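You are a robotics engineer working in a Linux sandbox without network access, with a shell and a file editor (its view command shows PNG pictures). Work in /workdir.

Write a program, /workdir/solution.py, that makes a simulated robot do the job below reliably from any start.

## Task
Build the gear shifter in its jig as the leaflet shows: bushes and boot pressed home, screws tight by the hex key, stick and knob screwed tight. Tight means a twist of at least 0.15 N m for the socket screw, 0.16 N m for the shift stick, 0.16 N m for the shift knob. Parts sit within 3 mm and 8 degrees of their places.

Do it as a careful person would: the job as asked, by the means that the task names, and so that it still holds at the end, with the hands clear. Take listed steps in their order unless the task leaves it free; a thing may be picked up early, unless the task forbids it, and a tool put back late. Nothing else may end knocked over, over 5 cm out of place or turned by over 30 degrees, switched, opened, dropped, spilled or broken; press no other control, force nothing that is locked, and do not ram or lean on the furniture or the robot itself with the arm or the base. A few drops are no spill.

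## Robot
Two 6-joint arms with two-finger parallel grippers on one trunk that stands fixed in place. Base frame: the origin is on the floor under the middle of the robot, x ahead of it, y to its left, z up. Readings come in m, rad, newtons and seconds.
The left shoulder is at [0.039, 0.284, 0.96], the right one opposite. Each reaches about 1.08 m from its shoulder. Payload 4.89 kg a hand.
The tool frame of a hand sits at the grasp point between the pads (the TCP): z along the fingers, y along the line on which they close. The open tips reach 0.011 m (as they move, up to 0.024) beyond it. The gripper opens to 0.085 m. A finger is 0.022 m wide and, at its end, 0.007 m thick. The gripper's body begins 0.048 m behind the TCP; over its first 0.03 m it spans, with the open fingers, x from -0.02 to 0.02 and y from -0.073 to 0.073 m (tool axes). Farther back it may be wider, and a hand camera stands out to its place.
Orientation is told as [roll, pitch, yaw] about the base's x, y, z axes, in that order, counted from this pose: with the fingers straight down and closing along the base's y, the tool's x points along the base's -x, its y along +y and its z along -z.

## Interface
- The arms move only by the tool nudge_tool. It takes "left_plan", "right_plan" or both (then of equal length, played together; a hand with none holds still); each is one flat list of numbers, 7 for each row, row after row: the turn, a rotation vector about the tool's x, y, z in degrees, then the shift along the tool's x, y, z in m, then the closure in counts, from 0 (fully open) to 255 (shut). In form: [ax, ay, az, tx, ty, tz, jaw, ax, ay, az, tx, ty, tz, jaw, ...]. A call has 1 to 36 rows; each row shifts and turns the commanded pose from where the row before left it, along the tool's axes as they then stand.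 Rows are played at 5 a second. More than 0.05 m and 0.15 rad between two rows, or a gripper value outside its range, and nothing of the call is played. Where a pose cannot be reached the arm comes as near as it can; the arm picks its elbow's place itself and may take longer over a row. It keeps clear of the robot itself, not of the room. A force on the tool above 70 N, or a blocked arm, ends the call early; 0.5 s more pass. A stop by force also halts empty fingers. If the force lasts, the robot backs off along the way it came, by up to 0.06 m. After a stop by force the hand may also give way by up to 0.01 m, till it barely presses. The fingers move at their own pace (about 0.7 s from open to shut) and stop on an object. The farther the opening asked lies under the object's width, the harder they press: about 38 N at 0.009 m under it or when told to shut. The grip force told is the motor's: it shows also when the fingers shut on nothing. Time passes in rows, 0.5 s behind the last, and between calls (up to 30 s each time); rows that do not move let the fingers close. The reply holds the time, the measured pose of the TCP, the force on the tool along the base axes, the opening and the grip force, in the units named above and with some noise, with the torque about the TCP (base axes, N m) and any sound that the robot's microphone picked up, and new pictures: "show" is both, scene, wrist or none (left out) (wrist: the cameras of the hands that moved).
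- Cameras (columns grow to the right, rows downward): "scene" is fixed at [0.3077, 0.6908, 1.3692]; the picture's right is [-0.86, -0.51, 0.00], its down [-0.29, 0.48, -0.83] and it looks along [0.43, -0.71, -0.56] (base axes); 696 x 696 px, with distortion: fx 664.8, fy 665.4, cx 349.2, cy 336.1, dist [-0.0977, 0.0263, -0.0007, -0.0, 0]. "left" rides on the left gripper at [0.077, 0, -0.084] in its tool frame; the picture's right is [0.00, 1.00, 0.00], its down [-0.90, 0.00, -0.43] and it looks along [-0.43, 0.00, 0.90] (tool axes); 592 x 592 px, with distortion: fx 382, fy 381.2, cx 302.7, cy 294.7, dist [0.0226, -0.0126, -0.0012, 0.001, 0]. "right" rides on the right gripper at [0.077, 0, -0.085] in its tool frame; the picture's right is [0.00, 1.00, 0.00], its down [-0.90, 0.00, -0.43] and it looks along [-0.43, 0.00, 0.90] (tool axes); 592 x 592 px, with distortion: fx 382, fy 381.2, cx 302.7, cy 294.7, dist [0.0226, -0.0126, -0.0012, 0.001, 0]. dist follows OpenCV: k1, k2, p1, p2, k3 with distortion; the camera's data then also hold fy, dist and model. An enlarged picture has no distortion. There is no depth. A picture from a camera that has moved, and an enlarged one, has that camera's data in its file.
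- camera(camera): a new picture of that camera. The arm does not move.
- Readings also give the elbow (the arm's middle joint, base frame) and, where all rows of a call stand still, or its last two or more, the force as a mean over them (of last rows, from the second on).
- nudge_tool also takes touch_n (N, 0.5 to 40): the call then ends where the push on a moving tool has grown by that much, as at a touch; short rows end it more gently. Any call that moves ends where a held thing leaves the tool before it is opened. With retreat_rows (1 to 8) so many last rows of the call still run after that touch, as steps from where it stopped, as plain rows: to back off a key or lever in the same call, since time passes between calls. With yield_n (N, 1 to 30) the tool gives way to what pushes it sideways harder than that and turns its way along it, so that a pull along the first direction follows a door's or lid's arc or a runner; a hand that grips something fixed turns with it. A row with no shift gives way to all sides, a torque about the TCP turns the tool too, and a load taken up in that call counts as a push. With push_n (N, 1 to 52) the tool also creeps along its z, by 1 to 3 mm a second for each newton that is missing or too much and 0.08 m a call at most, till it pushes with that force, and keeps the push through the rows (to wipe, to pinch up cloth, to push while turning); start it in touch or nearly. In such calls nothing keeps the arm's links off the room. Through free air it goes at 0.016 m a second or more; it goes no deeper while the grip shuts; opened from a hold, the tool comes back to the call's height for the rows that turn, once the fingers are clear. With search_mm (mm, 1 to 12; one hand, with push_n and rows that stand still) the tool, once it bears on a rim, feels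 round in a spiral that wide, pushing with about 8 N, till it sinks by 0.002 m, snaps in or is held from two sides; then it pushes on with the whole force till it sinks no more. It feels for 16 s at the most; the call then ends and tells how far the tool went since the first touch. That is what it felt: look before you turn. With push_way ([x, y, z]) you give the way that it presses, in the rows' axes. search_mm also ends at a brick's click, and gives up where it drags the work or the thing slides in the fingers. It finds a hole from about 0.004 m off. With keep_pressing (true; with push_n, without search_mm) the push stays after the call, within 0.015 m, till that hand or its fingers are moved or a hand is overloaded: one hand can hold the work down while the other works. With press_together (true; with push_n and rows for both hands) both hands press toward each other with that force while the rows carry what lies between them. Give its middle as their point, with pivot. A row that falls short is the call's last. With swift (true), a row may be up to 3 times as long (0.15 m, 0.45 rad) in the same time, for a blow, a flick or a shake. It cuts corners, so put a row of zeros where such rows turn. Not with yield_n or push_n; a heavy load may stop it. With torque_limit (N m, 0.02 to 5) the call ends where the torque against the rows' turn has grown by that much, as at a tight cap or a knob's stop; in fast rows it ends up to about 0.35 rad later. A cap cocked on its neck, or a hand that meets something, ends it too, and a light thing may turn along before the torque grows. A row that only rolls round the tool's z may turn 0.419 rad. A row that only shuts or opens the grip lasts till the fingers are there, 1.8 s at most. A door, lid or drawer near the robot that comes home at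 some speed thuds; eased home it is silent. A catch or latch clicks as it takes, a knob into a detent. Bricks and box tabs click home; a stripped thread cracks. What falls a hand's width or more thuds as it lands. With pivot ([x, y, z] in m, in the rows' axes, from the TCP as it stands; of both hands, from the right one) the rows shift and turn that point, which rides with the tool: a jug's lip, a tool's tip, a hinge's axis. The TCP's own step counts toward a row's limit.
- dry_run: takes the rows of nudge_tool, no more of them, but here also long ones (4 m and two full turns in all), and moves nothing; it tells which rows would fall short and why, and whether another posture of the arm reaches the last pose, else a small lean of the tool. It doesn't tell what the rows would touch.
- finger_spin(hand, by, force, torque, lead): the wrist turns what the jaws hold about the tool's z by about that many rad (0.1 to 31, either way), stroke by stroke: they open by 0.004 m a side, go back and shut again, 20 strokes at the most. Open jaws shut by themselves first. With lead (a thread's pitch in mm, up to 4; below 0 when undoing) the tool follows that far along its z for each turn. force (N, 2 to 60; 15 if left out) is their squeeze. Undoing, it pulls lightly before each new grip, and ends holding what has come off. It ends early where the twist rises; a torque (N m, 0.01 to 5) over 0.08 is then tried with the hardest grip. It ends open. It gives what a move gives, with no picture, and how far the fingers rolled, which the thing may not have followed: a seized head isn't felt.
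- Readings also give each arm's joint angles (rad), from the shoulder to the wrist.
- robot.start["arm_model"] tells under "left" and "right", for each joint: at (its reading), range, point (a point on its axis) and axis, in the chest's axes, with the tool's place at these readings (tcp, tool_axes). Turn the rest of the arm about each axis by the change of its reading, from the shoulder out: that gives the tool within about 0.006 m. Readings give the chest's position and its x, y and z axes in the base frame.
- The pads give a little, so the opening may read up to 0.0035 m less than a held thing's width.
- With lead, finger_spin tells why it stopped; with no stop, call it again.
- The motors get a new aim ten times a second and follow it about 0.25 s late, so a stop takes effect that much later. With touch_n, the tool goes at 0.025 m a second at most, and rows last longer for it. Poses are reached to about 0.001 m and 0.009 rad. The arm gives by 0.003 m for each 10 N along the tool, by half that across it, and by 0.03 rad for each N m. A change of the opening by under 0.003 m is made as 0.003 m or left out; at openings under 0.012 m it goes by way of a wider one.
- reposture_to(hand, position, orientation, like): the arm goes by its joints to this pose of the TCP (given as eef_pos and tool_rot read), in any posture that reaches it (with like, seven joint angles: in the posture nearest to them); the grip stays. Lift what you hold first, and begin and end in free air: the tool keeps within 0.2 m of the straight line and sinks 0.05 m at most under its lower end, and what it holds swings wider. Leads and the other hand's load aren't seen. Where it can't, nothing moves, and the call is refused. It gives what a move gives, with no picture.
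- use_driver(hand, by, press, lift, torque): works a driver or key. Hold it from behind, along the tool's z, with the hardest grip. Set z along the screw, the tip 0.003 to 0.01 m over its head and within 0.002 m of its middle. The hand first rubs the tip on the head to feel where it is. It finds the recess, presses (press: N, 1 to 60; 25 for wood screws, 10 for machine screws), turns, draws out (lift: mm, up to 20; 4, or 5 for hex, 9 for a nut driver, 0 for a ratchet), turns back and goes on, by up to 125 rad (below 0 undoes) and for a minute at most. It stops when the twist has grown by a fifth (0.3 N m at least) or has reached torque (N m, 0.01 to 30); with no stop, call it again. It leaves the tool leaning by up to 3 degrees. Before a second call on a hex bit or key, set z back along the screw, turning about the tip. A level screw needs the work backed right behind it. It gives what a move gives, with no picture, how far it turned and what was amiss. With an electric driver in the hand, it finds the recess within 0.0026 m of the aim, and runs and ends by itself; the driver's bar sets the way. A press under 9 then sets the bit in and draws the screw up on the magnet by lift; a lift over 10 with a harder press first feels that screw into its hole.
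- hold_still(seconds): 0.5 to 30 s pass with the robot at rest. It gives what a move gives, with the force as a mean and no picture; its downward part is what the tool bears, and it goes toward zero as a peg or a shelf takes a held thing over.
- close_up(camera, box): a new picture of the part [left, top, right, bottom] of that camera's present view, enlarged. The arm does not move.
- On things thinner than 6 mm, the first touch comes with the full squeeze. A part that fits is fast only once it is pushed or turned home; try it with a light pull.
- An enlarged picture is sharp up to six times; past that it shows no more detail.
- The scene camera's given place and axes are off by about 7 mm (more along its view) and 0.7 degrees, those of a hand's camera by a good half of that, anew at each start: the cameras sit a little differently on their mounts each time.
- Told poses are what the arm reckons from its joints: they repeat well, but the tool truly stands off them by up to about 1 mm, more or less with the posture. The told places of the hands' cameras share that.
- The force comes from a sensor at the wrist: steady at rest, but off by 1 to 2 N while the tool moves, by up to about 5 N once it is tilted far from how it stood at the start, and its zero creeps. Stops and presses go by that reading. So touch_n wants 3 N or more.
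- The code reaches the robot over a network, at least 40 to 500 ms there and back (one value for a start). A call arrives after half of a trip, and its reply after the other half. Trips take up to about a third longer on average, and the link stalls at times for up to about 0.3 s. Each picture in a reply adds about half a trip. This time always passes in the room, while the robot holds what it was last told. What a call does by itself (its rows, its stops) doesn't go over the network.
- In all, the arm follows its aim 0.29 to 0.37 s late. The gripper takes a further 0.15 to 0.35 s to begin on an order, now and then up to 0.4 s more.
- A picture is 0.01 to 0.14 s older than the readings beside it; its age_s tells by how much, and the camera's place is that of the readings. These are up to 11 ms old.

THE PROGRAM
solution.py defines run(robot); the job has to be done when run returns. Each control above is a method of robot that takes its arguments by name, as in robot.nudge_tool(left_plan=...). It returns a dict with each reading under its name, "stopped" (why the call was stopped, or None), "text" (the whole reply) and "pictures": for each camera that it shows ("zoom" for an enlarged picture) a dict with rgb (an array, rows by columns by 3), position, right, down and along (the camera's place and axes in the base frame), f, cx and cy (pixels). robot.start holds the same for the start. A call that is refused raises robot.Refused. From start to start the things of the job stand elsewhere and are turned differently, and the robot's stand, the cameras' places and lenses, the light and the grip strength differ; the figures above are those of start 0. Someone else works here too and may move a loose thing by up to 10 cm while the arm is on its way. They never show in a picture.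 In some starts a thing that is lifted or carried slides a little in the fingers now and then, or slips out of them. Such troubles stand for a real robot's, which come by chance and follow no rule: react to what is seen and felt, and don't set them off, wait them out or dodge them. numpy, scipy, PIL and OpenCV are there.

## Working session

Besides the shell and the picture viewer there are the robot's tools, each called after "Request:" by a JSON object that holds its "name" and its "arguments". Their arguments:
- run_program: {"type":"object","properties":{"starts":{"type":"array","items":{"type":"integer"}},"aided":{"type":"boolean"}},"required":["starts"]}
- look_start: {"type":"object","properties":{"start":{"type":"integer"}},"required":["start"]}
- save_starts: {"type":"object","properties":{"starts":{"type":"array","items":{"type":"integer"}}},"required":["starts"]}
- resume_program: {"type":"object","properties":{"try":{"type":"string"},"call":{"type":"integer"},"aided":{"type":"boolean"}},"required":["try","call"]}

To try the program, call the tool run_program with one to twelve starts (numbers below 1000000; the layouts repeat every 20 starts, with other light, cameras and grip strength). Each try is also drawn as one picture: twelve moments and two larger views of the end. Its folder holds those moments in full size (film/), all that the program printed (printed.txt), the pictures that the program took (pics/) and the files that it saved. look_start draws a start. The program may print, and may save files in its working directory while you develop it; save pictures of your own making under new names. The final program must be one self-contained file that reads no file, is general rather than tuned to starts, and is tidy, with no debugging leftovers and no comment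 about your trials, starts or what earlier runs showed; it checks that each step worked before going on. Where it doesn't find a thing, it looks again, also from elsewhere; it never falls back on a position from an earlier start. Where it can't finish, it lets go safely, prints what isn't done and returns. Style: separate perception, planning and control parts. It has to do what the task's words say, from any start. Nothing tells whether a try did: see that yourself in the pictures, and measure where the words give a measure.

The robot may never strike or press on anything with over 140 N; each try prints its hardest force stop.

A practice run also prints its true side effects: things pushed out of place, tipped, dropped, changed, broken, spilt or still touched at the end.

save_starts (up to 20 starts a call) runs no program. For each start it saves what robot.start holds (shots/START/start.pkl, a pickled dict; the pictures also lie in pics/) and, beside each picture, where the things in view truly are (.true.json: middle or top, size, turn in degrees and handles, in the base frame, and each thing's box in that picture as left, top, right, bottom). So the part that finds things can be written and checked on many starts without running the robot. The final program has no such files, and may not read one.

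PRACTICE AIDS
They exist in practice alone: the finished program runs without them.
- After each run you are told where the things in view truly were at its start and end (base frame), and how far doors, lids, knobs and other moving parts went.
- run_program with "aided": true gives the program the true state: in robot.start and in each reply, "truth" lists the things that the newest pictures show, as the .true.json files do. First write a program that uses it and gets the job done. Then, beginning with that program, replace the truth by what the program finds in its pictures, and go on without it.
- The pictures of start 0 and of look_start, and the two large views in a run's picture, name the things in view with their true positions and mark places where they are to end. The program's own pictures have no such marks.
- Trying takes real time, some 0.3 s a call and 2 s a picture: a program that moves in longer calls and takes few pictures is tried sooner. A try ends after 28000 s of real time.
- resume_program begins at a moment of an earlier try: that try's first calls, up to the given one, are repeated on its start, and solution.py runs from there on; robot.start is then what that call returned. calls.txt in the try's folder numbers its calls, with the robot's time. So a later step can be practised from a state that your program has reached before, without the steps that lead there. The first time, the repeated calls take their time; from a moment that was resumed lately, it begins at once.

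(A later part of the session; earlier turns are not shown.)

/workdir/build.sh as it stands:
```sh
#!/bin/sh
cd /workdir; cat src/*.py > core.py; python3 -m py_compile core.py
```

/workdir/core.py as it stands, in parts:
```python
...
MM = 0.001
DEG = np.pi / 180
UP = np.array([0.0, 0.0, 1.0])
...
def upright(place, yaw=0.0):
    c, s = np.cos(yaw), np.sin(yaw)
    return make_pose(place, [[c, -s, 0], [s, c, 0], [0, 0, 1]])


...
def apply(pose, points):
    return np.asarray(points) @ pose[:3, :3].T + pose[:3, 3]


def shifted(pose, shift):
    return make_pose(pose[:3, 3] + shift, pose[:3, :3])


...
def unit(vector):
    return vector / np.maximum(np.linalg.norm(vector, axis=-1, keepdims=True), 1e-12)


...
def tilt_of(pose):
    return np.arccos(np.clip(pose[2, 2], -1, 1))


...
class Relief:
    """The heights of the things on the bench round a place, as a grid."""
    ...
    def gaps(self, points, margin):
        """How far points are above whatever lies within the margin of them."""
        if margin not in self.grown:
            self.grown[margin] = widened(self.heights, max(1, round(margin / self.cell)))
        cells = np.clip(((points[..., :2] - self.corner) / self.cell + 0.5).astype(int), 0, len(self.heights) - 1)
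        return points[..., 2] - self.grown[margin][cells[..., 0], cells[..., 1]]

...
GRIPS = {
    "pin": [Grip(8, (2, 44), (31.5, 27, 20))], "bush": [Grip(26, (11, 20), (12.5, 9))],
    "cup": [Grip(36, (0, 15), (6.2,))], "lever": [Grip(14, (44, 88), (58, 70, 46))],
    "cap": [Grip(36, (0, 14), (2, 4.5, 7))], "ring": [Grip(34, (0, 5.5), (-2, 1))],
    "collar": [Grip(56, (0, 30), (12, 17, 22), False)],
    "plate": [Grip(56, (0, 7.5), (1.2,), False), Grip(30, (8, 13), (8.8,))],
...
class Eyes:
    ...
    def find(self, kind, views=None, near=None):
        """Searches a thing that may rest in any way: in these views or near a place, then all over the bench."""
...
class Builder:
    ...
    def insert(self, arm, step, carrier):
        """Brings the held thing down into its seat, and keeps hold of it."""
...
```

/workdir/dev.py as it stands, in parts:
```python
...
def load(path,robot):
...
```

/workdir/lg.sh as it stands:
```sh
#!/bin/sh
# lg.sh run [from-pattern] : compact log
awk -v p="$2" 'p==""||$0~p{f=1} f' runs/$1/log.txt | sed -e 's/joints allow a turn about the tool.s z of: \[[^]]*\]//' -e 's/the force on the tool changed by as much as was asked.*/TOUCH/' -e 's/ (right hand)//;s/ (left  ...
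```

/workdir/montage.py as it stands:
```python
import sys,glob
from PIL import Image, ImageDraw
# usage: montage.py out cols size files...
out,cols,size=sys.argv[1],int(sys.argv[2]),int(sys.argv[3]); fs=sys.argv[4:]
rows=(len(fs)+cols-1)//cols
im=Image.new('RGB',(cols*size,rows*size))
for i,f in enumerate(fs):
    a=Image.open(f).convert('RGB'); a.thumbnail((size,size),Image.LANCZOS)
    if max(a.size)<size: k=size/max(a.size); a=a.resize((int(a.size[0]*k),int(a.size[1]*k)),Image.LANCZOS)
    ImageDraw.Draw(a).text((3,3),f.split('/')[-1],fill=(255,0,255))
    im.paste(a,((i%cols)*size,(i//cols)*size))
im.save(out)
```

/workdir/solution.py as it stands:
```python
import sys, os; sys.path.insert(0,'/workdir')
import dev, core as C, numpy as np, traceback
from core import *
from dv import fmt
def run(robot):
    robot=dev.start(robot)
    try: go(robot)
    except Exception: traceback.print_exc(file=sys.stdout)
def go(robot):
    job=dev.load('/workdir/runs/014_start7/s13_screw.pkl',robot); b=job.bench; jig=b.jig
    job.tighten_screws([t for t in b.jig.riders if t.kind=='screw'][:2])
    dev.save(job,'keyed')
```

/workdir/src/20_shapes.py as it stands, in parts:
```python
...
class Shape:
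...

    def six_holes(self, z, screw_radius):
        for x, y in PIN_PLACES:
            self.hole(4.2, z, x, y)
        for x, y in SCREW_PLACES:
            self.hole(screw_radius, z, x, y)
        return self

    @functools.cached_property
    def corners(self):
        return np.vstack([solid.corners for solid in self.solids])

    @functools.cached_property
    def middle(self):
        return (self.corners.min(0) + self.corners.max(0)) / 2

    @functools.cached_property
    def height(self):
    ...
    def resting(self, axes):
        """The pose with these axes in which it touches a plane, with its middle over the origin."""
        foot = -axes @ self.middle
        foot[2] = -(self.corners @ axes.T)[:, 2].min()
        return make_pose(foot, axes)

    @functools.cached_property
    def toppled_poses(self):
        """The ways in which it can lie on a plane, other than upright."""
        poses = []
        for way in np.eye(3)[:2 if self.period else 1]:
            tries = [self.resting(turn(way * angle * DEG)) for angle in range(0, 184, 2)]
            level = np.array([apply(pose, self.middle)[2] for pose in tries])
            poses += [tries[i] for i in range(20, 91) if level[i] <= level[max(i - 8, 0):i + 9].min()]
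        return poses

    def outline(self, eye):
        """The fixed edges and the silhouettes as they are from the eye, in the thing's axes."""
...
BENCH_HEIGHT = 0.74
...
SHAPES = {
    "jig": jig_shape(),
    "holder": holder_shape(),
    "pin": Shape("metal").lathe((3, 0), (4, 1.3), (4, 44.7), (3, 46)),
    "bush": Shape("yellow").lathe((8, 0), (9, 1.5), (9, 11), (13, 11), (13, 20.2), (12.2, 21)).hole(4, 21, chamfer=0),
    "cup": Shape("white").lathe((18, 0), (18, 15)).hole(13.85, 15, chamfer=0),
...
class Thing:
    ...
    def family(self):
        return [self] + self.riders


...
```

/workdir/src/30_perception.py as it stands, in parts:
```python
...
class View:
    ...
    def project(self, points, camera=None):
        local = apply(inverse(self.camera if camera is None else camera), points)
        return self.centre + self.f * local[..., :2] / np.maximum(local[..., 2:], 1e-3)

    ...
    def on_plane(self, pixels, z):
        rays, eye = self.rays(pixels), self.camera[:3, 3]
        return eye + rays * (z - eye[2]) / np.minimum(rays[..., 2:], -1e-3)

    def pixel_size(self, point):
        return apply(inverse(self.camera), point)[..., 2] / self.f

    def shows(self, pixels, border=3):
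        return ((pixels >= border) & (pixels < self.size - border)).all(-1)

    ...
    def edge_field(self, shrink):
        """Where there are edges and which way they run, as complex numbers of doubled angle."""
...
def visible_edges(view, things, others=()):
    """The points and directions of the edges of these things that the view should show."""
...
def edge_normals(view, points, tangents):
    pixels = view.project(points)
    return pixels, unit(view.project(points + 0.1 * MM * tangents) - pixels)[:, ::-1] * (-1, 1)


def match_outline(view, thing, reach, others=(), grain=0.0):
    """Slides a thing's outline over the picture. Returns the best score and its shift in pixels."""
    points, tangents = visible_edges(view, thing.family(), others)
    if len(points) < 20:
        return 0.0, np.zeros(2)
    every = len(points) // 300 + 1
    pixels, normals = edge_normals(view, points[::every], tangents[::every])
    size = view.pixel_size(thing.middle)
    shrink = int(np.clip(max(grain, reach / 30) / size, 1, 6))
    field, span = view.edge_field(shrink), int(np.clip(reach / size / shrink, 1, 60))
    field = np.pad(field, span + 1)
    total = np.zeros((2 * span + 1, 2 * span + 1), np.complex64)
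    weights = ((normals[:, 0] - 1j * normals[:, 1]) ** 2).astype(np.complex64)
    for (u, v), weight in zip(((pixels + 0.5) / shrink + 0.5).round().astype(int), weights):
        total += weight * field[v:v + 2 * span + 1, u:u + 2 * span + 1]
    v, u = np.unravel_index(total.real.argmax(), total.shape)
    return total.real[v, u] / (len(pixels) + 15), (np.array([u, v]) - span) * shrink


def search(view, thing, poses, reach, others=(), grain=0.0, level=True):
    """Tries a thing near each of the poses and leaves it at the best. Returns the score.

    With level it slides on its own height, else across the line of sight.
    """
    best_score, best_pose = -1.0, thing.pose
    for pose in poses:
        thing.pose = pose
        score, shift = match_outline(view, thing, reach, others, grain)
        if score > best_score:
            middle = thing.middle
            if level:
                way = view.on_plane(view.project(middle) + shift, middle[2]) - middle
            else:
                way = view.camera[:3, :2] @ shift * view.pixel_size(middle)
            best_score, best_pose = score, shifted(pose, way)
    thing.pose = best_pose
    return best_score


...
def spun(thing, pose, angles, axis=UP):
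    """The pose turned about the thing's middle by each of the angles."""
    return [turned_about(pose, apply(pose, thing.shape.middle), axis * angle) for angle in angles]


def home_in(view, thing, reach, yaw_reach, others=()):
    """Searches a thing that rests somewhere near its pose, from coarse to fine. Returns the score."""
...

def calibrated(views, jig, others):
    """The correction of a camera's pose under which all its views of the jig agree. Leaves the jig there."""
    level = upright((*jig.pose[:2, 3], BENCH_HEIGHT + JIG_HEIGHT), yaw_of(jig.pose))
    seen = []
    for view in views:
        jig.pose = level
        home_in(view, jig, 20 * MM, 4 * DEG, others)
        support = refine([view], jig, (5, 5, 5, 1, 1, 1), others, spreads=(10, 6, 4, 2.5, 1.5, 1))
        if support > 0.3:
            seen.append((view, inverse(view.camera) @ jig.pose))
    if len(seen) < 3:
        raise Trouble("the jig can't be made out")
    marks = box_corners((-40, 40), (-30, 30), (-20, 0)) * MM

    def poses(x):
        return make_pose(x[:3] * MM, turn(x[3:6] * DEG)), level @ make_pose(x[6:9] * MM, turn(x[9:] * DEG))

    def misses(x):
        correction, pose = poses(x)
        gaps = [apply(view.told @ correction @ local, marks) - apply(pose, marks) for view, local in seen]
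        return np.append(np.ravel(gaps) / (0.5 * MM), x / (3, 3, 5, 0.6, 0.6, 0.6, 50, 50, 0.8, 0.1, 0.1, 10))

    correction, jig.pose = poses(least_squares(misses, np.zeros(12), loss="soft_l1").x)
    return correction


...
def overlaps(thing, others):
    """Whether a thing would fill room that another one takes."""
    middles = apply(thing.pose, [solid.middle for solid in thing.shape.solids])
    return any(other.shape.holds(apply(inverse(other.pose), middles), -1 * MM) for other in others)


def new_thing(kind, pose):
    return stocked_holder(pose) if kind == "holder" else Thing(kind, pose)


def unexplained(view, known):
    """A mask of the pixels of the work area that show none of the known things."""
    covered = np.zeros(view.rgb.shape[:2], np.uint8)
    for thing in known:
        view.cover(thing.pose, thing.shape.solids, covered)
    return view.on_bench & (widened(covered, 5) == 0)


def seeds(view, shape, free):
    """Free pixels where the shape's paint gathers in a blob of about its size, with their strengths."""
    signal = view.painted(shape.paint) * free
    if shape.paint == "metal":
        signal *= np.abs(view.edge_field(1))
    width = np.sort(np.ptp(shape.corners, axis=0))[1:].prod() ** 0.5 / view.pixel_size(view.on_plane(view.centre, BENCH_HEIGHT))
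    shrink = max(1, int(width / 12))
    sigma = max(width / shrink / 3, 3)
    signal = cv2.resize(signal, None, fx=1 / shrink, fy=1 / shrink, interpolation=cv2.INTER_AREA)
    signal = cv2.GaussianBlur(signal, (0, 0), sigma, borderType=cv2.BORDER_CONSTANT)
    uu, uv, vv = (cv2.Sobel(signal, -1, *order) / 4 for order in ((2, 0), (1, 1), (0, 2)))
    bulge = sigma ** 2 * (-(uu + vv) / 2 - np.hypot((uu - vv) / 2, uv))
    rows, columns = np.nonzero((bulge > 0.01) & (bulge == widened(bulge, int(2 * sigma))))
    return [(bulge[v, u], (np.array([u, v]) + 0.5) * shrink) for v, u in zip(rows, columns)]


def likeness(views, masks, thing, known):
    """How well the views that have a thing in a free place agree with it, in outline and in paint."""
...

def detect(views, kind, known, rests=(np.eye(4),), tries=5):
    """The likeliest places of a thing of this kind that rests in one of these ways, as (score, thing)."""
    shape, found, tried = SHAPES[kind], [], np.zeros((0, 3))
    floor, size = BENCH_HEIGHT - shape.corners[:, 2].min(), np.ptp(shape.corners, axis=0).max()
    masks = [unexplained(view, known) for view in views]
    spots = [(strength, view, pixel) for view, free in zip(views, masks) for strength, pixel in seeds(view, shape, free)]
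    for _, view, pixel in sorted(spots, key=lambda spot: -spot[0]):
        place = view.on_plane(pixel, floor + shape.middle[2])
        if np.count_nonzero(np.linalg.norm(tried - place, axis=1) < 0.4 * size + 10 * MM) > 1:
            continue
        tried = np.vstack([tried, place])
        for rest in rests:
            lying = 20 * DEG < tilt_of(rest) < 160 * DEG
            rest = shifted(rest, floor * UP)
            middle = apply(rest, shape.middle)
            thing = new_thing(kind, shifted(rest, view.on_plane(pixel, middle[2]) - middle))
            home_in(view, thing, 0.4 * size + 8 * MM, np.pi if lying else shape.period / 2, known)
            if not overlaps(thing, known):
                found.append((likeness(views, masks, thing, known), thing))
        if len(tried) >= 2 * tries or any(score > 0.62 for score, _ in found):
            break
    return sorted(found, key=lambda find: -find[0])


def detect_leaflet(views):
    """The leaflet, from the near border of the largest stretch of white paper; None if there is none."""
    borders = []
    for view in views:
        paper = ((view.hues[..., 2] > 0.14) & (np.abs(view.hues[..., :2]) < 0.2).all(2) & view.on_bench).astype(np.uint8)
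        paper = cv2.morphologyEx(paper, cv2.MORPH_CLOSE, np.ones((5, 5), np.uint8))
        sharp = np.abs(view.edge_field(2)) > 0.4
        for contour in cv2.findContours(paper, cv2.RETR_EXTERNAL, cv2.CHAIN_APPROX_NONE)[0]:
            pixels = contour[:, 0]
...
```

```bash
cd /workdir
ls -la --time-style=full-iso runs/018_start7/solution.py runs/018_start7/log.txt | cut -c30-; W=150 ./lg.sh 014_start13 | grep -v "^ #.*r j" | tail -42 | cut -c1-120; ls runs/014_start13/pics | grep png | tr '\n' ' '; cat t10.py
```

```text
7 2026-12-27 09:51:52.366593967 +0000 runs/018_start7/log.txt
4 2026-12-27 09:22:50.579281344 +0000 runs/018_start7/solution.py
 fit jig 0.80 (830.7 10.2 786.3 | 0.0 0.0 -89.5) moved [-2.66 1.54 4.76]
 fit jig 0.75 (829.7 12.5 786.4 | -0.3 -0.0 -89.5) moved [-2.71 7.17 4.89]
 fit jig 0.76 (830.7 11.8 786.3 | 0.0 -0.1 -89.6) moved [2.2 4.55 4.83]
 #34 close_up right
 #36 close_up right
 #39 close_up left
 #41 camera left
 #43 camera left
 #46 camera right
 #48 camera right
 #50 close_up right
 #53 camera left
 #55 camera left
 #58 camera right
 #60 camera right
 #63 close_up left
 #65 close_up left
 #67 close_up left
 fit lever 0.31 (581.7 206.3 738.6 | -88.6 33.4 -172.6) moved [-6.03 1.82 -11.1 ]
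 fit lever 0.25 (581.4 206.2 737.5 | 88.0 -14.9 7.2) moved [-0.15 -0.13 -0.41]
 fit lever 0.26 (581.4 206.2 737.4 | 87.9 -14.9 7.2) moved [-0.01 -0.01 -0.05]
 #70 close_up right
 #72 close_up right
 #74 close_up right
 #76 close_up right
 fit lever 0.23 (504.5 -127.7 764.8 | -121.4 35.8 -99.6) moved [-7.68 2.91 -7.33]
 fit lever 0.19 (504.9 -127.7 766.0 | 119.1 -26.3 86.3) moved [0.02 0. 0.49]
 fit lever 0.20 (505.0 -128.0 766.5 | 119.4 -26.3 86.4) moved [0.03 -0.1 0.29]
 #79 camera left
 #81 camera left
 #84 camera right
 #86 camera right
Traceback (most recent call last):
 File "solution.py", line 9, in run
 job.eyes.survey()
 ~~~~~~~~~~~~~~~^^
 File "/workdir/core.py", line 1580, in survey
 self.find(kind, views)
 ~~~~~~~~~^^^^^^^^^^^^^
 File "/workdir/core.py", line 1628, in find
 raise Trouble(f"the {kind} can't be found")
core.Trouble: the lever can't be found
000_left.png 000_right.png 000_scene.png 004_left.png 006_left.png 010_right.png 013_right.png 016_zoom.png 018_zoom.png 021_zoom.png 023_zoom.png 026_zoom.png 031_zoom.png 033_zoom.png 036_zoom.png 038_zoom.png 041_zoom.png 046_zoom.png 048_zoom.png 053_zoom.png 055_left.png 058_left.png 062_right.png 064_right.png 067_zoom.png 071_left.png 073_left.png 077_right.png 079_right.png 083_zoom.png 086_zoom.png 088_zoom.png 092_zoom.png 094_zoom.png 097_zoom.png 099_zoom.png 103_left.png 105_left.png 109_right.png 111_right.png # offline: detection on saved overview pictures + planner check
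from dv import *
import sys
def overview(run):
    fs=sorted(f for f in glob.glob(f'runs/{run}/pics/*.png') if not f.split('/')[-1].startswith('000') and ('left' in f or 'right' in f))[:4]
    return [View(pic(f),hand='left' if 'left' in f else 'right') for f in fs]
for run in sys.argv[1:]:
    s=int(run.split('start')[1]); T=truth(s%20); views=overview(run); t0=time.time()
    known=[]; L=detect_leaflet(views); known+=[L] if L else []; out=[]
    for k in ('jig','holder')+LOOSE_KINDS:
        kn=[t for x in known for t in x.family()]
        f=detect(views,k,kn)
        if k=='lever': f=sorted(f+detect(views,k,kn,SHAPES[k].toppled_poses),key=lambda x:-x[0])
        def err(th):
            if k=='holder': return '%.0f'%(np.linalg.norm(th.riders[8].middle[:2]-T['ring'][0]['centre'][:2])*1000)
            return '' if k not in T else '%.0f'%(np.linalg.norm(th.middle[:2]-T[k][0]['centre'][:2])*1000)
        out.append(k+' '+','.join('%.2f/%s%s'%(sc,err(th),'L' if tilt_of(th.pose)>0.3 else '') for sc,th in f[:3 if k=='lever' or f[0][0]<0.55 else 1]))
        if f: known.append(f[0][1])
    print(run,'%.0fs'%(time.time()-t0),' '.join(out))
```

```bash
cd /workdir && P=runs/014_start13/pics; python montage.py view/a.png 3 520 $P/004_left.png $P/013_right.png $P/046_zoom.png $P/048_zoom.png $P/053_zoom.png $P/067_zoom.png; python t10.py 014_start13; python - <<'E'
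import json,glob
for s in (13,15):
    for f in glob.glob(f'shots/{s}/pics/*scene.true.json'):
        for t in json.load(open(f)) if isinstance(json.load(open(f)),list) else json.load(open(f)).get('things',[]):
            if 'lever' in t['name'] or 'base' in t['name'] or 'cap' in t['name']: print(s,t)
E
```

```text
014_start13 10s jig 0.64/ holder 0.58/6 collar 0.71/5 cap 0.76/5 cup 0.70/4 boot 0.56/2 plate 0.67/4 lever 0.26/404L,0.26/400L,0.26/13L
13 {'name': 'blue pivot cap', 'centre': [0.945, 0.068, 0.747], 'size': [0.036, 0.036, 0.015], 'yaw': -146.0, 'tilt': 0, 'foot_top_z': [0.74, 0.755], 'box': [259, 404, 286, 430]}
13 {'name': 'ball lever', 'centre': [0.899, 0.092, 0.756], 'size': [0.026, 0.026, 0.101], 'yaw': -133.0, 'tilt': 104, 'foot_top_z': [0.727, 0.786], 'box': [285, 413, 306, 454]}
15 {'name': 'blue pivot cap', 'centre': [0.932, 0.155, 0.747], 'size': [0.036, 0.036, 0.015], 'yaw': 172.0, 'tilt': 0, 'foot_top_z': [0.74, 0.755], 'box': [362, 239, 385, 261]}
15 {'name': 'ball lever', 'centre': [0.664, 0.007, 0.751], 'size': [0.026, 0.026, 0.101], 'yaw': 75.0, 'tilt': 96, 'foot_top_z': [0.727, 0.774], 'box': [222, 346, 264, 365]}
```

View /workdir/view/a.png

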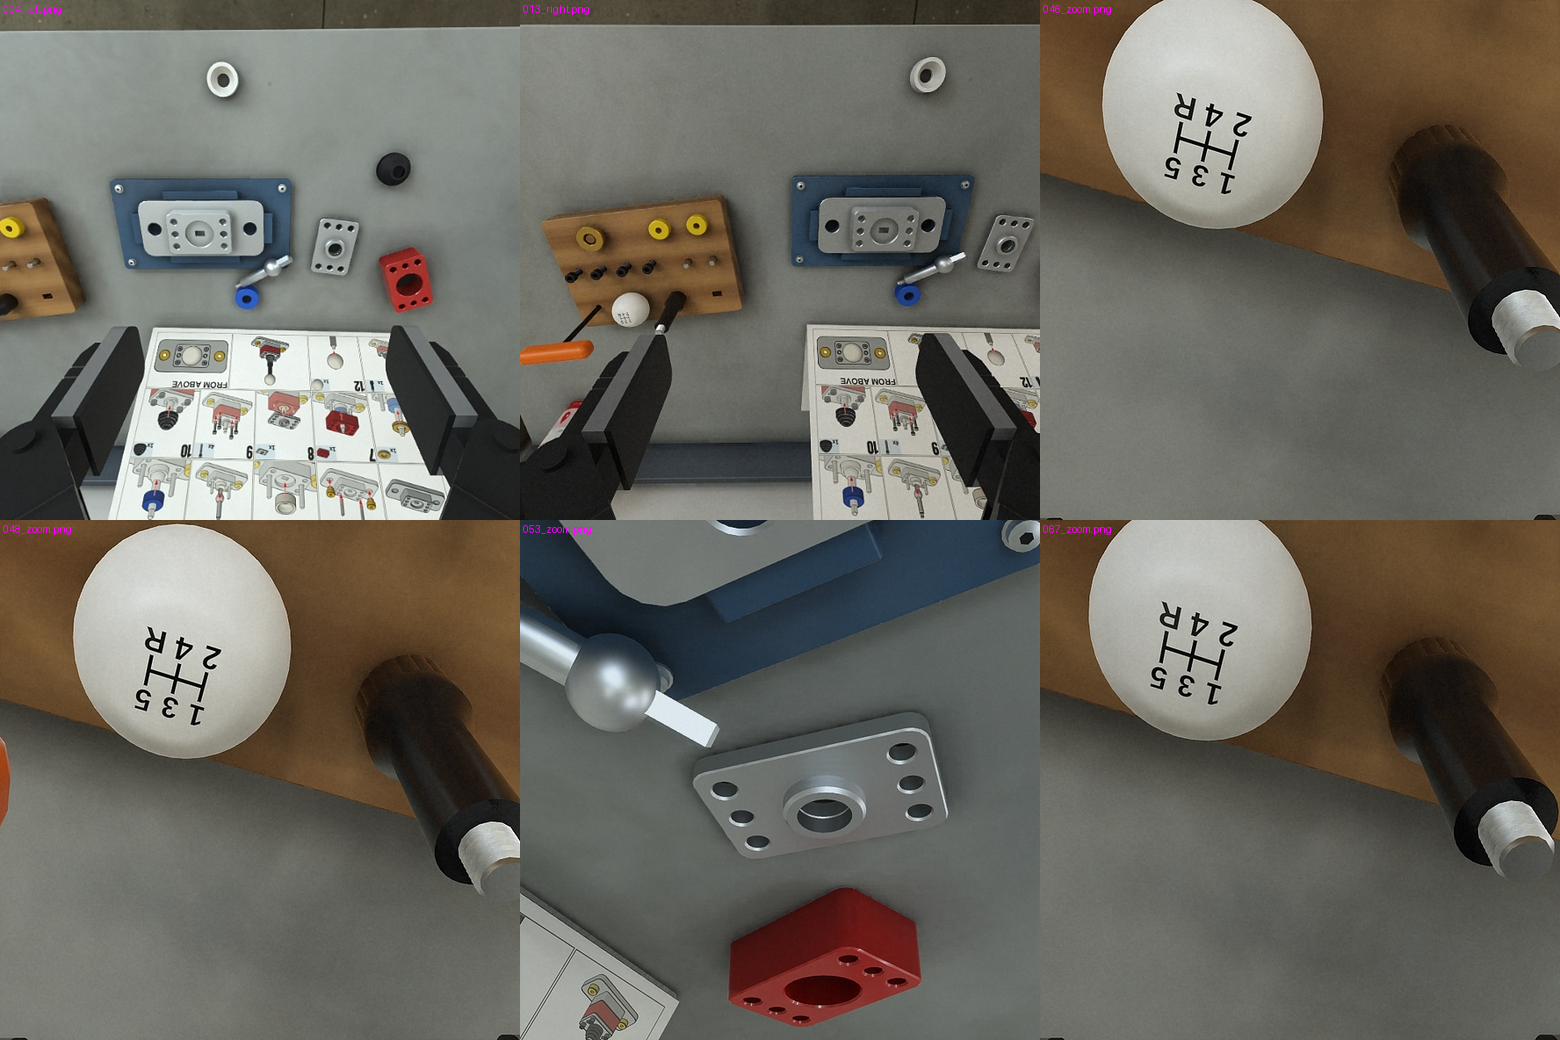

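```bash
cd /workdir && for r in 009_start1 014_start3; do echo == $r; W=200 ./lg.sh $r | grep -B7 -A2 "thud" | cut -c1-200 | head -24; done; grep -l "left the tool" runs/*/log.txt; for r in runs/0{07,08,09,10,14}_*; do echo $r $(grep -c "fit .* moved" $r/log.txt) $(grep -c "saved" $r/log.txt); done | tr '\n' ';'
```

```text
== 009_start1
== 014_start3
 fit holder 0.71 (787.2 -301.6 774.7 | -0.1 -0.1 -121.4) moved [-0.04 0.13 0.34]
 fit screw 0.70 (778.1 -316.1 745.0 | -0.1 0.3 -121.4) moved [0.03 0.23 0.31]
 plan screw right 1.1 w13 gap6.0 [0. -12. -91.]
 #234 t605.8 R 9r j180 -> [777.5 -312.5 826.2] [-0.3 -11.3 -91.3] F[0.2 -0.3 0.1] T[0.08 0.05 -0.02] o24.7 g0 
 #235 t607.5 R 4r j180 {'touch_n': 8} -> [777.4 -312.4 812.9] [-0.2 -11.3 -91.3] F[0. -0.8 -0.2] T[0.12 0.03 -0.02] o24.7 g0 
 #236 t609.3 R 2r j252 -> [777.4 -312.5 812.8] [-0.2 -11.3 -91.3] F[0. -0.5 -0.2] T[0.08 0.02 -0.01] o13.3 g30 
 #237 t611.4 R 6r j252 -> [777.4 -311.4 848.8] [-0.2 -11.3 -91.3] F[0.1 -0.4 -1.1] T[0.06 0.01 -0.03] o13.3 g30 
 #238 t616.4 R 26r j252 -> [852.8 -53.6 912.4] [0.3 -11.4 17.6] F[-0.7 -0.5 -0.8] T[0.07 -0.09 0. ] o0.0 g24 heard: thud | stopped in row 20: the held thing left the tool; the commanded pose is now th
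the screw slipped out of the fingers; looking for it
 #239 t619.0 R 8r j0 -> [801. -68.4 954.9] [0.2 -12.1 16.1] F[-0.8 -0.3 -0.2] T[0.07 -0.09 0. ] o85.3 g0 
runs/007_start1/log.txt
runs/014_start3/log.txt
runs/016_start7/log.txt
runs/017_start7/log.txt
runs/007_start1 45 11;runs/007_start5 45 11;runs/008_start1 0 0;runs/009_start1 2 0;runs/010_start0 26 7;runs/010_start2 17 3;runs/010_start7 26 7;runs/010_start8 23 5;runs/014_start13 16 0;runs/014_start18 110 15;runs/014_start3 68 13;runs/014_start7 133 16;
```

```bash
cd /workdir && W=200 ./lg.sh 007_start1 | grep -B6 -A3 "left the tool" | cut -c1-200; W=200 ./lg.sh 007_start1 | grep -c plan;  W=200 ./lg.sh 007_start1 | grep -n "saved\|left the tool" | cut -c1-60;  W=200 ./lg.sh 014_start3 | grep  "saved" | cut -c1-60 | tail -3; W=150 ./lg.sh 014_start3 "slipped out" | grep "close_up\|camera\|fit" | tr '\n' ';' | cut -c1-900; ls runs/014_start3/pics | grep png | tail -22 | tr '\n' ' '
```

```text
 #64 t135.6 R 2r j195 -> [732.9 -248.9 799.8] [0.1 -5.8 5.4] F[0. 0. -0.3] T[0.03 0.01 0. ] o20.1 g0
 #65 t136.9 R 2r j195 -> [733.6 -247.5 799.8] [0.2 -6.3 5.4] F[0.3 0.7 0.4] T[-0.09 0.06 0.01] o20.1 g0
 #66 t138.2 R 2r j195 -> [732.6 -247.6 799.2] [-0.3 -6.4 5.4] F[0.2 0.6 0. ] T[-0.08 0.04 -0.01] o20.1 g0
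 #67 t139.5 R 2r j195 -> [733. -248.9 799.2] [0.1 -5.8 5.4] F[0.5 0.6 -0.4] T[-0.07 0.08 -0.02] o20.1 g0
 #68 t141.1 R 2r j255 -> [733. -248.8 799.2] [0.1 -5.8 5.4] F[0.4 0.6 -0.1] T[-0.03 0.07 -0.02] o8.0 g34
 #69 t143.2 R 6r j255 -> [732.8 -248.9 837.3] [0.1 -5.8 5.4] F[0.4 0.3 -1.2] T[-0.03 0.06 -0.01] o8.0 g34
 #70 t146.6 R 20r j255 -> [802.6 -36.9 889.3] [-0.1 -5.7 23.2] F[0.9 0.5 0. ] T[-0.05 0.11 -0.01] o0.0 g27| heard: thud | stopped in row 12: the held thing left the tool; the commanded pose is now the
 #71 close_up right
 fit pin 0.26 (805.3 -34.9 832.6 | 0.6 0.0 -46.9) moved [0.03 0.33 0.06]
 fit jig 0.78 (830.7 10.6 781.5 | -0.0 -0.2 89.9) moved [0.06 -0.06 0.12]
10
48:== saved calib at call 30 cpu 12
85:== saved s0 at call 55 cpu 13
103: #70 t146.6 R 20r j255 -> [802.6 -36.9 889.3] [-0.1 -5.7
126:== saved s1 at call 84 cpu 13
167:== saved s2 at call 113 cpu 14
205:== saved s3 at call 139 cpu 15
245:== saved s4 at call 168 cpu 16
281:== saved s5 at call 193 cpu 17
319:== saved s6 at call 220 cpu 18
355:== saved s7 at call 244 cpu 19
394:== saved s8 at call 272 cpu 20
431:== saved s9 at call 298 cpu 21
== saved s09_plate at call 204 t 530 cpu 36
== saved s10_screw at call 218 t 566 cpu 37
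== saved s11_screw at call 231 t 597 cpu 39
 #240 camera right; #242 camera right; #245 close_up right; #247 close_up right; #250 camera left; #252 camera left; #255 camera right; #257 camera right; #260 camera left; #262 camera left; #265 camera right; #267 camera right; #270 camera left; #272 camera left; #275 camera right; #277 camera right;
253_zoom.png 259_zoom.png 261_zoom.png 267_zoom.png 273_zoom.png 275_zoom.png 282_right.png 284_right.png 288_zoom.png 290_zoom.png 293_left.png 295_left.png 298_right.png 300_right.png 304_left.png 306_left.png 309_right.png 311_right.png 314_left.png 316_left.png 320_right.png 322_right.png 
```

```bash
cd /workdir && python - <<'E'
def sub(p,a,b,n=1):
    s=open(p).read(); assert s.count(a)>=1,(p,a); open(p,'w').write(s.replace(a,b) if n==0 else s.replace(a,b,n))
P='src/30_perception.py'
s=open(P).read()
i=s.index("def match_outline"); j=s.index("def search(")
s=s[:i]+'''def outline_scores(view, thing, reach, others, grain):
    """Slides a thing's outline over the picture. Returns a square map of the scores, and its cells' size in pixels."""
    points, tangents = visible_edges(view, thing.family(), others)
    if len(points) < 20:
        return np.zeros((1, 1)), 1
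    every = len(points) // 300 + 1
    pixels, normals = edge_normals(view, points[::every], tangents[::every])
    size = view.pixel_size(thing.middle)
    shrink = int(np.clip(max(grain, reach / 30) / size, 1, 8))
    field, span = view.edge_field(shrink), int(np.clip(reach / size / shrink, 1, 60))
    field = np.pad(field, span + 1)
    total = np.zeros((2 * span + 1, 2 * span + 1), np.complex64)
    weights = ((normals[:, 0] - 1j * normals[:, 1]) ** 2).astype(np.complex64)
    for (u, v), weight in zip(((pixels + 0.5) / shrink + 0.5).round().astype(int), weights):
        total += weight * field[v:v + 2 * span + 1, u:u + 2 * span + 1]
    return total.real / (len(pixels) + 15), shrink


def match_outline(view, thing, reach, others=(), grain=0.0):
    """The best score of a thing's outline near its place in the picture, and the shift to there in pixels."""
    scores, cell = outline_scores(view, thing, reach, others, grain)
    v, u = np.unravel_index(scores.argmax(), scores.shape)
    return scores[v, u], (np.array([u, v]) - len(scores) // 2) * cell


'''+s[j:]
i=s.index("def calibrated(")
s=s[:i]+'''def locate(views, thing, poses, reach, grain):
    """Tries a thing near each of the poses, in all the views at once, and leaves it at the best. Returns the score."""
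    steps = np.linspace(-reach, reach, 2 * min(12, int(np.ceil(reach / grain))) + 1)
    ways = np.stack(np.meshgrid(steps, steps, steps), -1).reshape(-1, 3)
    best_score, best_pose = -1.0, thing.pose
    for pose in poses:
        thing.pose, totals = pose, -0.03 * (ways[:, 2] / reach) ** 2
        for view in views:
            scores, cell = outline_scores(view, thing, 1.3 * reach, (), grain)
            cells = (view.project(thing.middle + ways) - view.project(thing.middle)) / cell + len(scores) // 2
            u, v = np.clip(cells.round().astype(int), 0, len(scores) - 1).T
            totals = totals + scores[v, u] / len(views)
        if totals.max() > best_score:
            best_score, best_pose = totals.max(), shifted(pose, ways[totals.argmax()])
    thing.pose = best_pose
    return best_score


def fit_fallen(views, thing, reach):
    """Searches a thing that may rest at any slant, about one axis after the other. Returns the score."""
    shape = thing.shape
    radius = np.linalg.norm(shape.corners - shape.middle, axis=1).max()
    grain, spans = np.clip(radius / 18, 1.2 * MM, 2.4 * MM), np.array([180, 45, 45]) * DEG
    for _ in range(3):
        step = 2 * grain / radius
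        for number, span in enumerate(spans):
            across = unit(np.cross(UP, thing.pose[:3, 2 if abs(thing.pose[2, 2]) < 0.7 else 0]))
            axis = (UP, across, np.cross(UP, across))[number]
            count = int(np.ceil(span / step)) if shape.period or abs(axis @ thing.pose[:3, 2]) < 0.95 else 0
            score = locate(views, thing, spun(thing, thing.pose, np.arange(-count, count + 1) * step, axis), reach, grain)
            reach = max(reach / 1.5, 4 * grain)
        grain, spans = grain / 1.8, np.full(3, 1.5 * step)
    return score


'''+s[i:]
i=s.index("def seeds(")
s=s[:i]+'''def foreign(view, known, paint):
    """A mask of the pixels of the work area in which no known thing accounts for this paint."""
    free = unexplained(view, [thing for thing in known if thing.shape.paint == paint or thing.kind == "leaflet"])
    if paint == "metal":
        points, tangents = visible_edges(view, known)
        steps = np.diff(points, axis=0)
        joined = (np.linalg.norm(steps, axis=1) < 15 * MM) & (np.abs((unit(steps) * tangents[1:]).sum(1)) > 0.9)
        lines = np.stack([view.project(points[:-1] - steps / 2), view.project(points[1:] + steps / 2)], 1)[joined]
        free &= cv2.polylines(np.zeros(free.shape, np.uint8), lines.round().astype(np.int32), False, 1, 7) == 0
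    return free


'''+s[i:]
i=s.index("def detect(views"); j=s.index("def detect_leaflet")
s=s[:i]+'''def detect(views, kind, known, fallen=False):
    """The likeliest places of a thing of this kind, as (score, thing).

    It stands upright on the bench; or, if fallen, it rests in any way and on anything.
    """
    shape, found, tried = SHAPES[kind], [], np.zeros((0, 3))
    size = np.ptp(shape.corners, axis=0).max()
    masks = [foreign(view, known, shape.paint) if fallen else unexplained(view, known) for view in views]
    ground = Relief(known if fallen else [], (0.85, 0), 0.6, 2.5 * MM)
    spots = [(strength, view, pixel) for view, free in zip(views, masks) for strength, pixel in seeds(view, shape, free)]
    for _, view, pixel in sorted(spots, key=lambda spot: -spot[0]):
        place = ground.met_by(view, pixel, shape.rests[-1][2, 3] if fallen else shape.height / 2)
        if np.count_nonzero(np.linalg.norm(tried - place, axis=1) < 0.4 * size + 10 * MM) > 1:
            continue
        tried = np.vstack([tried, place])
        for rest in shape.rests if fallen else shape.rests[:1]:
            middle = apply(rest, shape.middle)
            thing = new_thing(kind, shifted(rest, ground.met_by(view, pixel, middle[2]) - middle))
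            lying = 20 * DEG < tilt_of(rest) < 160 * DEG
            home_in(view, thing, 0.4 * size + 8 * MM, np.pi if lying else shape.period / 2, () if fallen else known)
            if fallen:
                beside = [other for other in views if other.shows(other.project(thing.middle), 10)]
                fit_fallen(beside or [view], thing, 12 * MM, coarse=True)
            if not overlaps(thing, known):
                found.append((likeness(views, masks, thing, known), thing))
        if len(tried) >= 10 or any(score > 0.62 for score, _ in found):
            break
    return sorted(found, key=lambda find: -find[0])


'''+s[j:]
s=s.replace('''def fit_fallen(views, thing, reach):''','''def fit_fallen(views, thing, reach, coarse=False):''')
s=s.replace('''np.array([180, 45, 45]) * DEG
    for _ in range(3):''','''np.array([0 if coarse else 180, 36, 36]) * DEG
    for _ in range(2 if coarse else 3):''')
s=s.replace("ground.met_by(view, pixel, shape.rests[-1][2, 3] if fallen else shape.height / 2)","ground.met_by(view, pixel, 10 * MM)")
open(P,'w').write(s)
P='src/20_shapes.py'
sub(P,'''    def toppled_poses(self):
        """The ways in which it can lie on a plane, other than upright."""
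        poses = []
''','''    def rests(self):
        """The ways in which it can rest on a plane; the first is upright."""
        poses = [self.resting(np.eye(3))]
''')
sub(P,'''        return poses

    def outline''','''        return poses

    def outline''')
P='src/40_planning.py'
sub(P,'''    @functools.cached_property
    def whole(self):''','''    def met_by(self, view, pixel, height):
        """Where the ray through a pixel first comes down to this height over the relief."""
        points = np.array([view.on_plane(pixel, BENCH_HEIGHT + height + z) for z in np.arange(0.1, -MM, -2 * MM)])
        return points[(self.gaps(points, self.cell) < height + 1.5 * MM).argmax()]

    @functools.cached_property
    def whole(self):''')
E
./build.sh; python - <<'E'
import sys; sys.path.insert(0,'/workdir')
from core import *
for k,s in SHAPES.items():
    if k in GRIPS: print(k,[(round(tilt_of(r)/DEG),round(apply(r,s.middle)[2]*1000,1)) for r in s.rests])
E
cat dv.py | head -40
```

```text
pin [(0, np.float64(23.0)), (90, np.float64(3.9))]
bush [(0, np.float64(10.5)), (68, np.float64(11.6)), (180, np.float64(10.5))]
cup [(0, np.float64(7.5)), (90, np.float64(17.7)), (180, np.float64(7.5))]
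lever [(0, np.float64(50.5)), (96, np.float64(10.8)), (96, np.float64(10.8))]
cap [(0, np.float64(7.5)), (90, np.float64(17.7)), (180, np.float64(7.5))]
ring [(0, np.float64(3.0)), (180, np.float64(3.0))]
collar [(0, np.float64(15.5)), (90, np.float64(27.8)), (180, np.float64(15.5)), (90, np.float64(41.8)), (180, np.float64(15.5))]
plate [(0, np.float64(7.0)), (180, np.float64(7.0)), (180, np.float64(7.0))]
screw [(0, np.float64(26.5)), (86, np.float64(5.6)), (180, np.float64(26.5))]
boot [(0, np.float64(12.5)), (180, np.float64(12.5))]
stick [(0, np.float64(42.0)), (94, np.float64(11.2))]
knob [(0, np.float64(23.1)), (62, np.float64(22.7)), (90, np.float64(22.4)), (118, np.float64(22.7)), (148, np.float64(23.0)), (180, np.float64(23.1))]
key [(0, np.float64(71.4)), (88, np.float64(6.6)), (74, np.float64(24.8)), (180, np.float64(71.4))]
"""dev helpers for offline work"""
import json, pickle, glob, os, time
import numpy as np, cv2
from PIL import Image
import core as C
from core import *
def pic(path):
    path=path[:-4] if path.endswith('.png') else path
    d=json.load(open(path+'.json'))
    d={k:(np.array(v) if isinstance(v,list) else v) for k,v in d.items()}
    d['rgb']=np.array(Image.open(path+'.png').convert('RGB'))
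    return d
def draw(view,things,others=(),k=1,col=(0,255,0),img=None):
    if img is None: img=cv2.resize(view.rgb,None,fx=k,fy=k,interpolation=cv2.INTER_CUBIC)
    fam=[t for x in things for t in x.family() if t.kind!='leaflet']
    if fam:
        p,_=visible_edges(view,fam,others)
        for u,v in (view.project(p)+0.5)*k-0.5:
            if 0<=u<img.shape[1]-1 and 0<=v<img.shape[0]-1: img[int(round(v)),int(round(u))]=col
    return img
def sheet(imgs,cols,out='view/a.png'):
    h=max(i.shape[0] for i in imgs); w=max(i.shape[1] for i in imgs)
    rows=(len(imgs)+cols-1)//cols
    S=np.zeros((rows*h,cols*w,3),np.uint8)
    for n,i in enumerate(imgs): S[n//cols*h:n//cols*h+i.shape[0],n%cols*w:n%cols*w+i.shape[1]]=i
    Image.fromarray(S).save(out)
def fmt(pose):
    r=Rotation.from_matrix(pose[:3,:3]).as_euler('xyz',degrees=True)
    return '(%.1f %.1f %.1f | %.1f %.1f %.1f)'%(*(pose[:3,3]*1000),*r)
NAMES={'ball lever':'lever','blue pivot cap':'cap','brass thrust ring':'ring','dowel pin':'pin','dust boot':'boot','red collar':'collar','retainer plate':'plate','shift stick':'stick','socket screw':'screw','white pivot cup':'cup','yellow mount bush':'bush','shift knob':'knob'}
def truth(s):
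    seen={}
    for c in ('scene','left','right'):
        for t in json.load(open(f'shots/{s}/pics/000_{c}.true.json'))['things']:
            seen[(t['name'],tuple(t['centre']))]=t
    out={}
    for t in seen.values(): out.setdefault(NAMES.get(t['name'],t['name']),[]).append(t)
    return out
```

```bash
cd /workdir && wc -l src/*.py && cat build.sh
```

```text
    95 src/10_geometry.py
   366 src/20_shapes.py
   505 src/30_perception.py
   407 src/40_planning.py
   230 src/50_control.py
   582 src/60_job.py
  2185 total
#!/bin/sh
cd /workdir; cat src/*.py > core.py; python3 -m py_compile core.py
```

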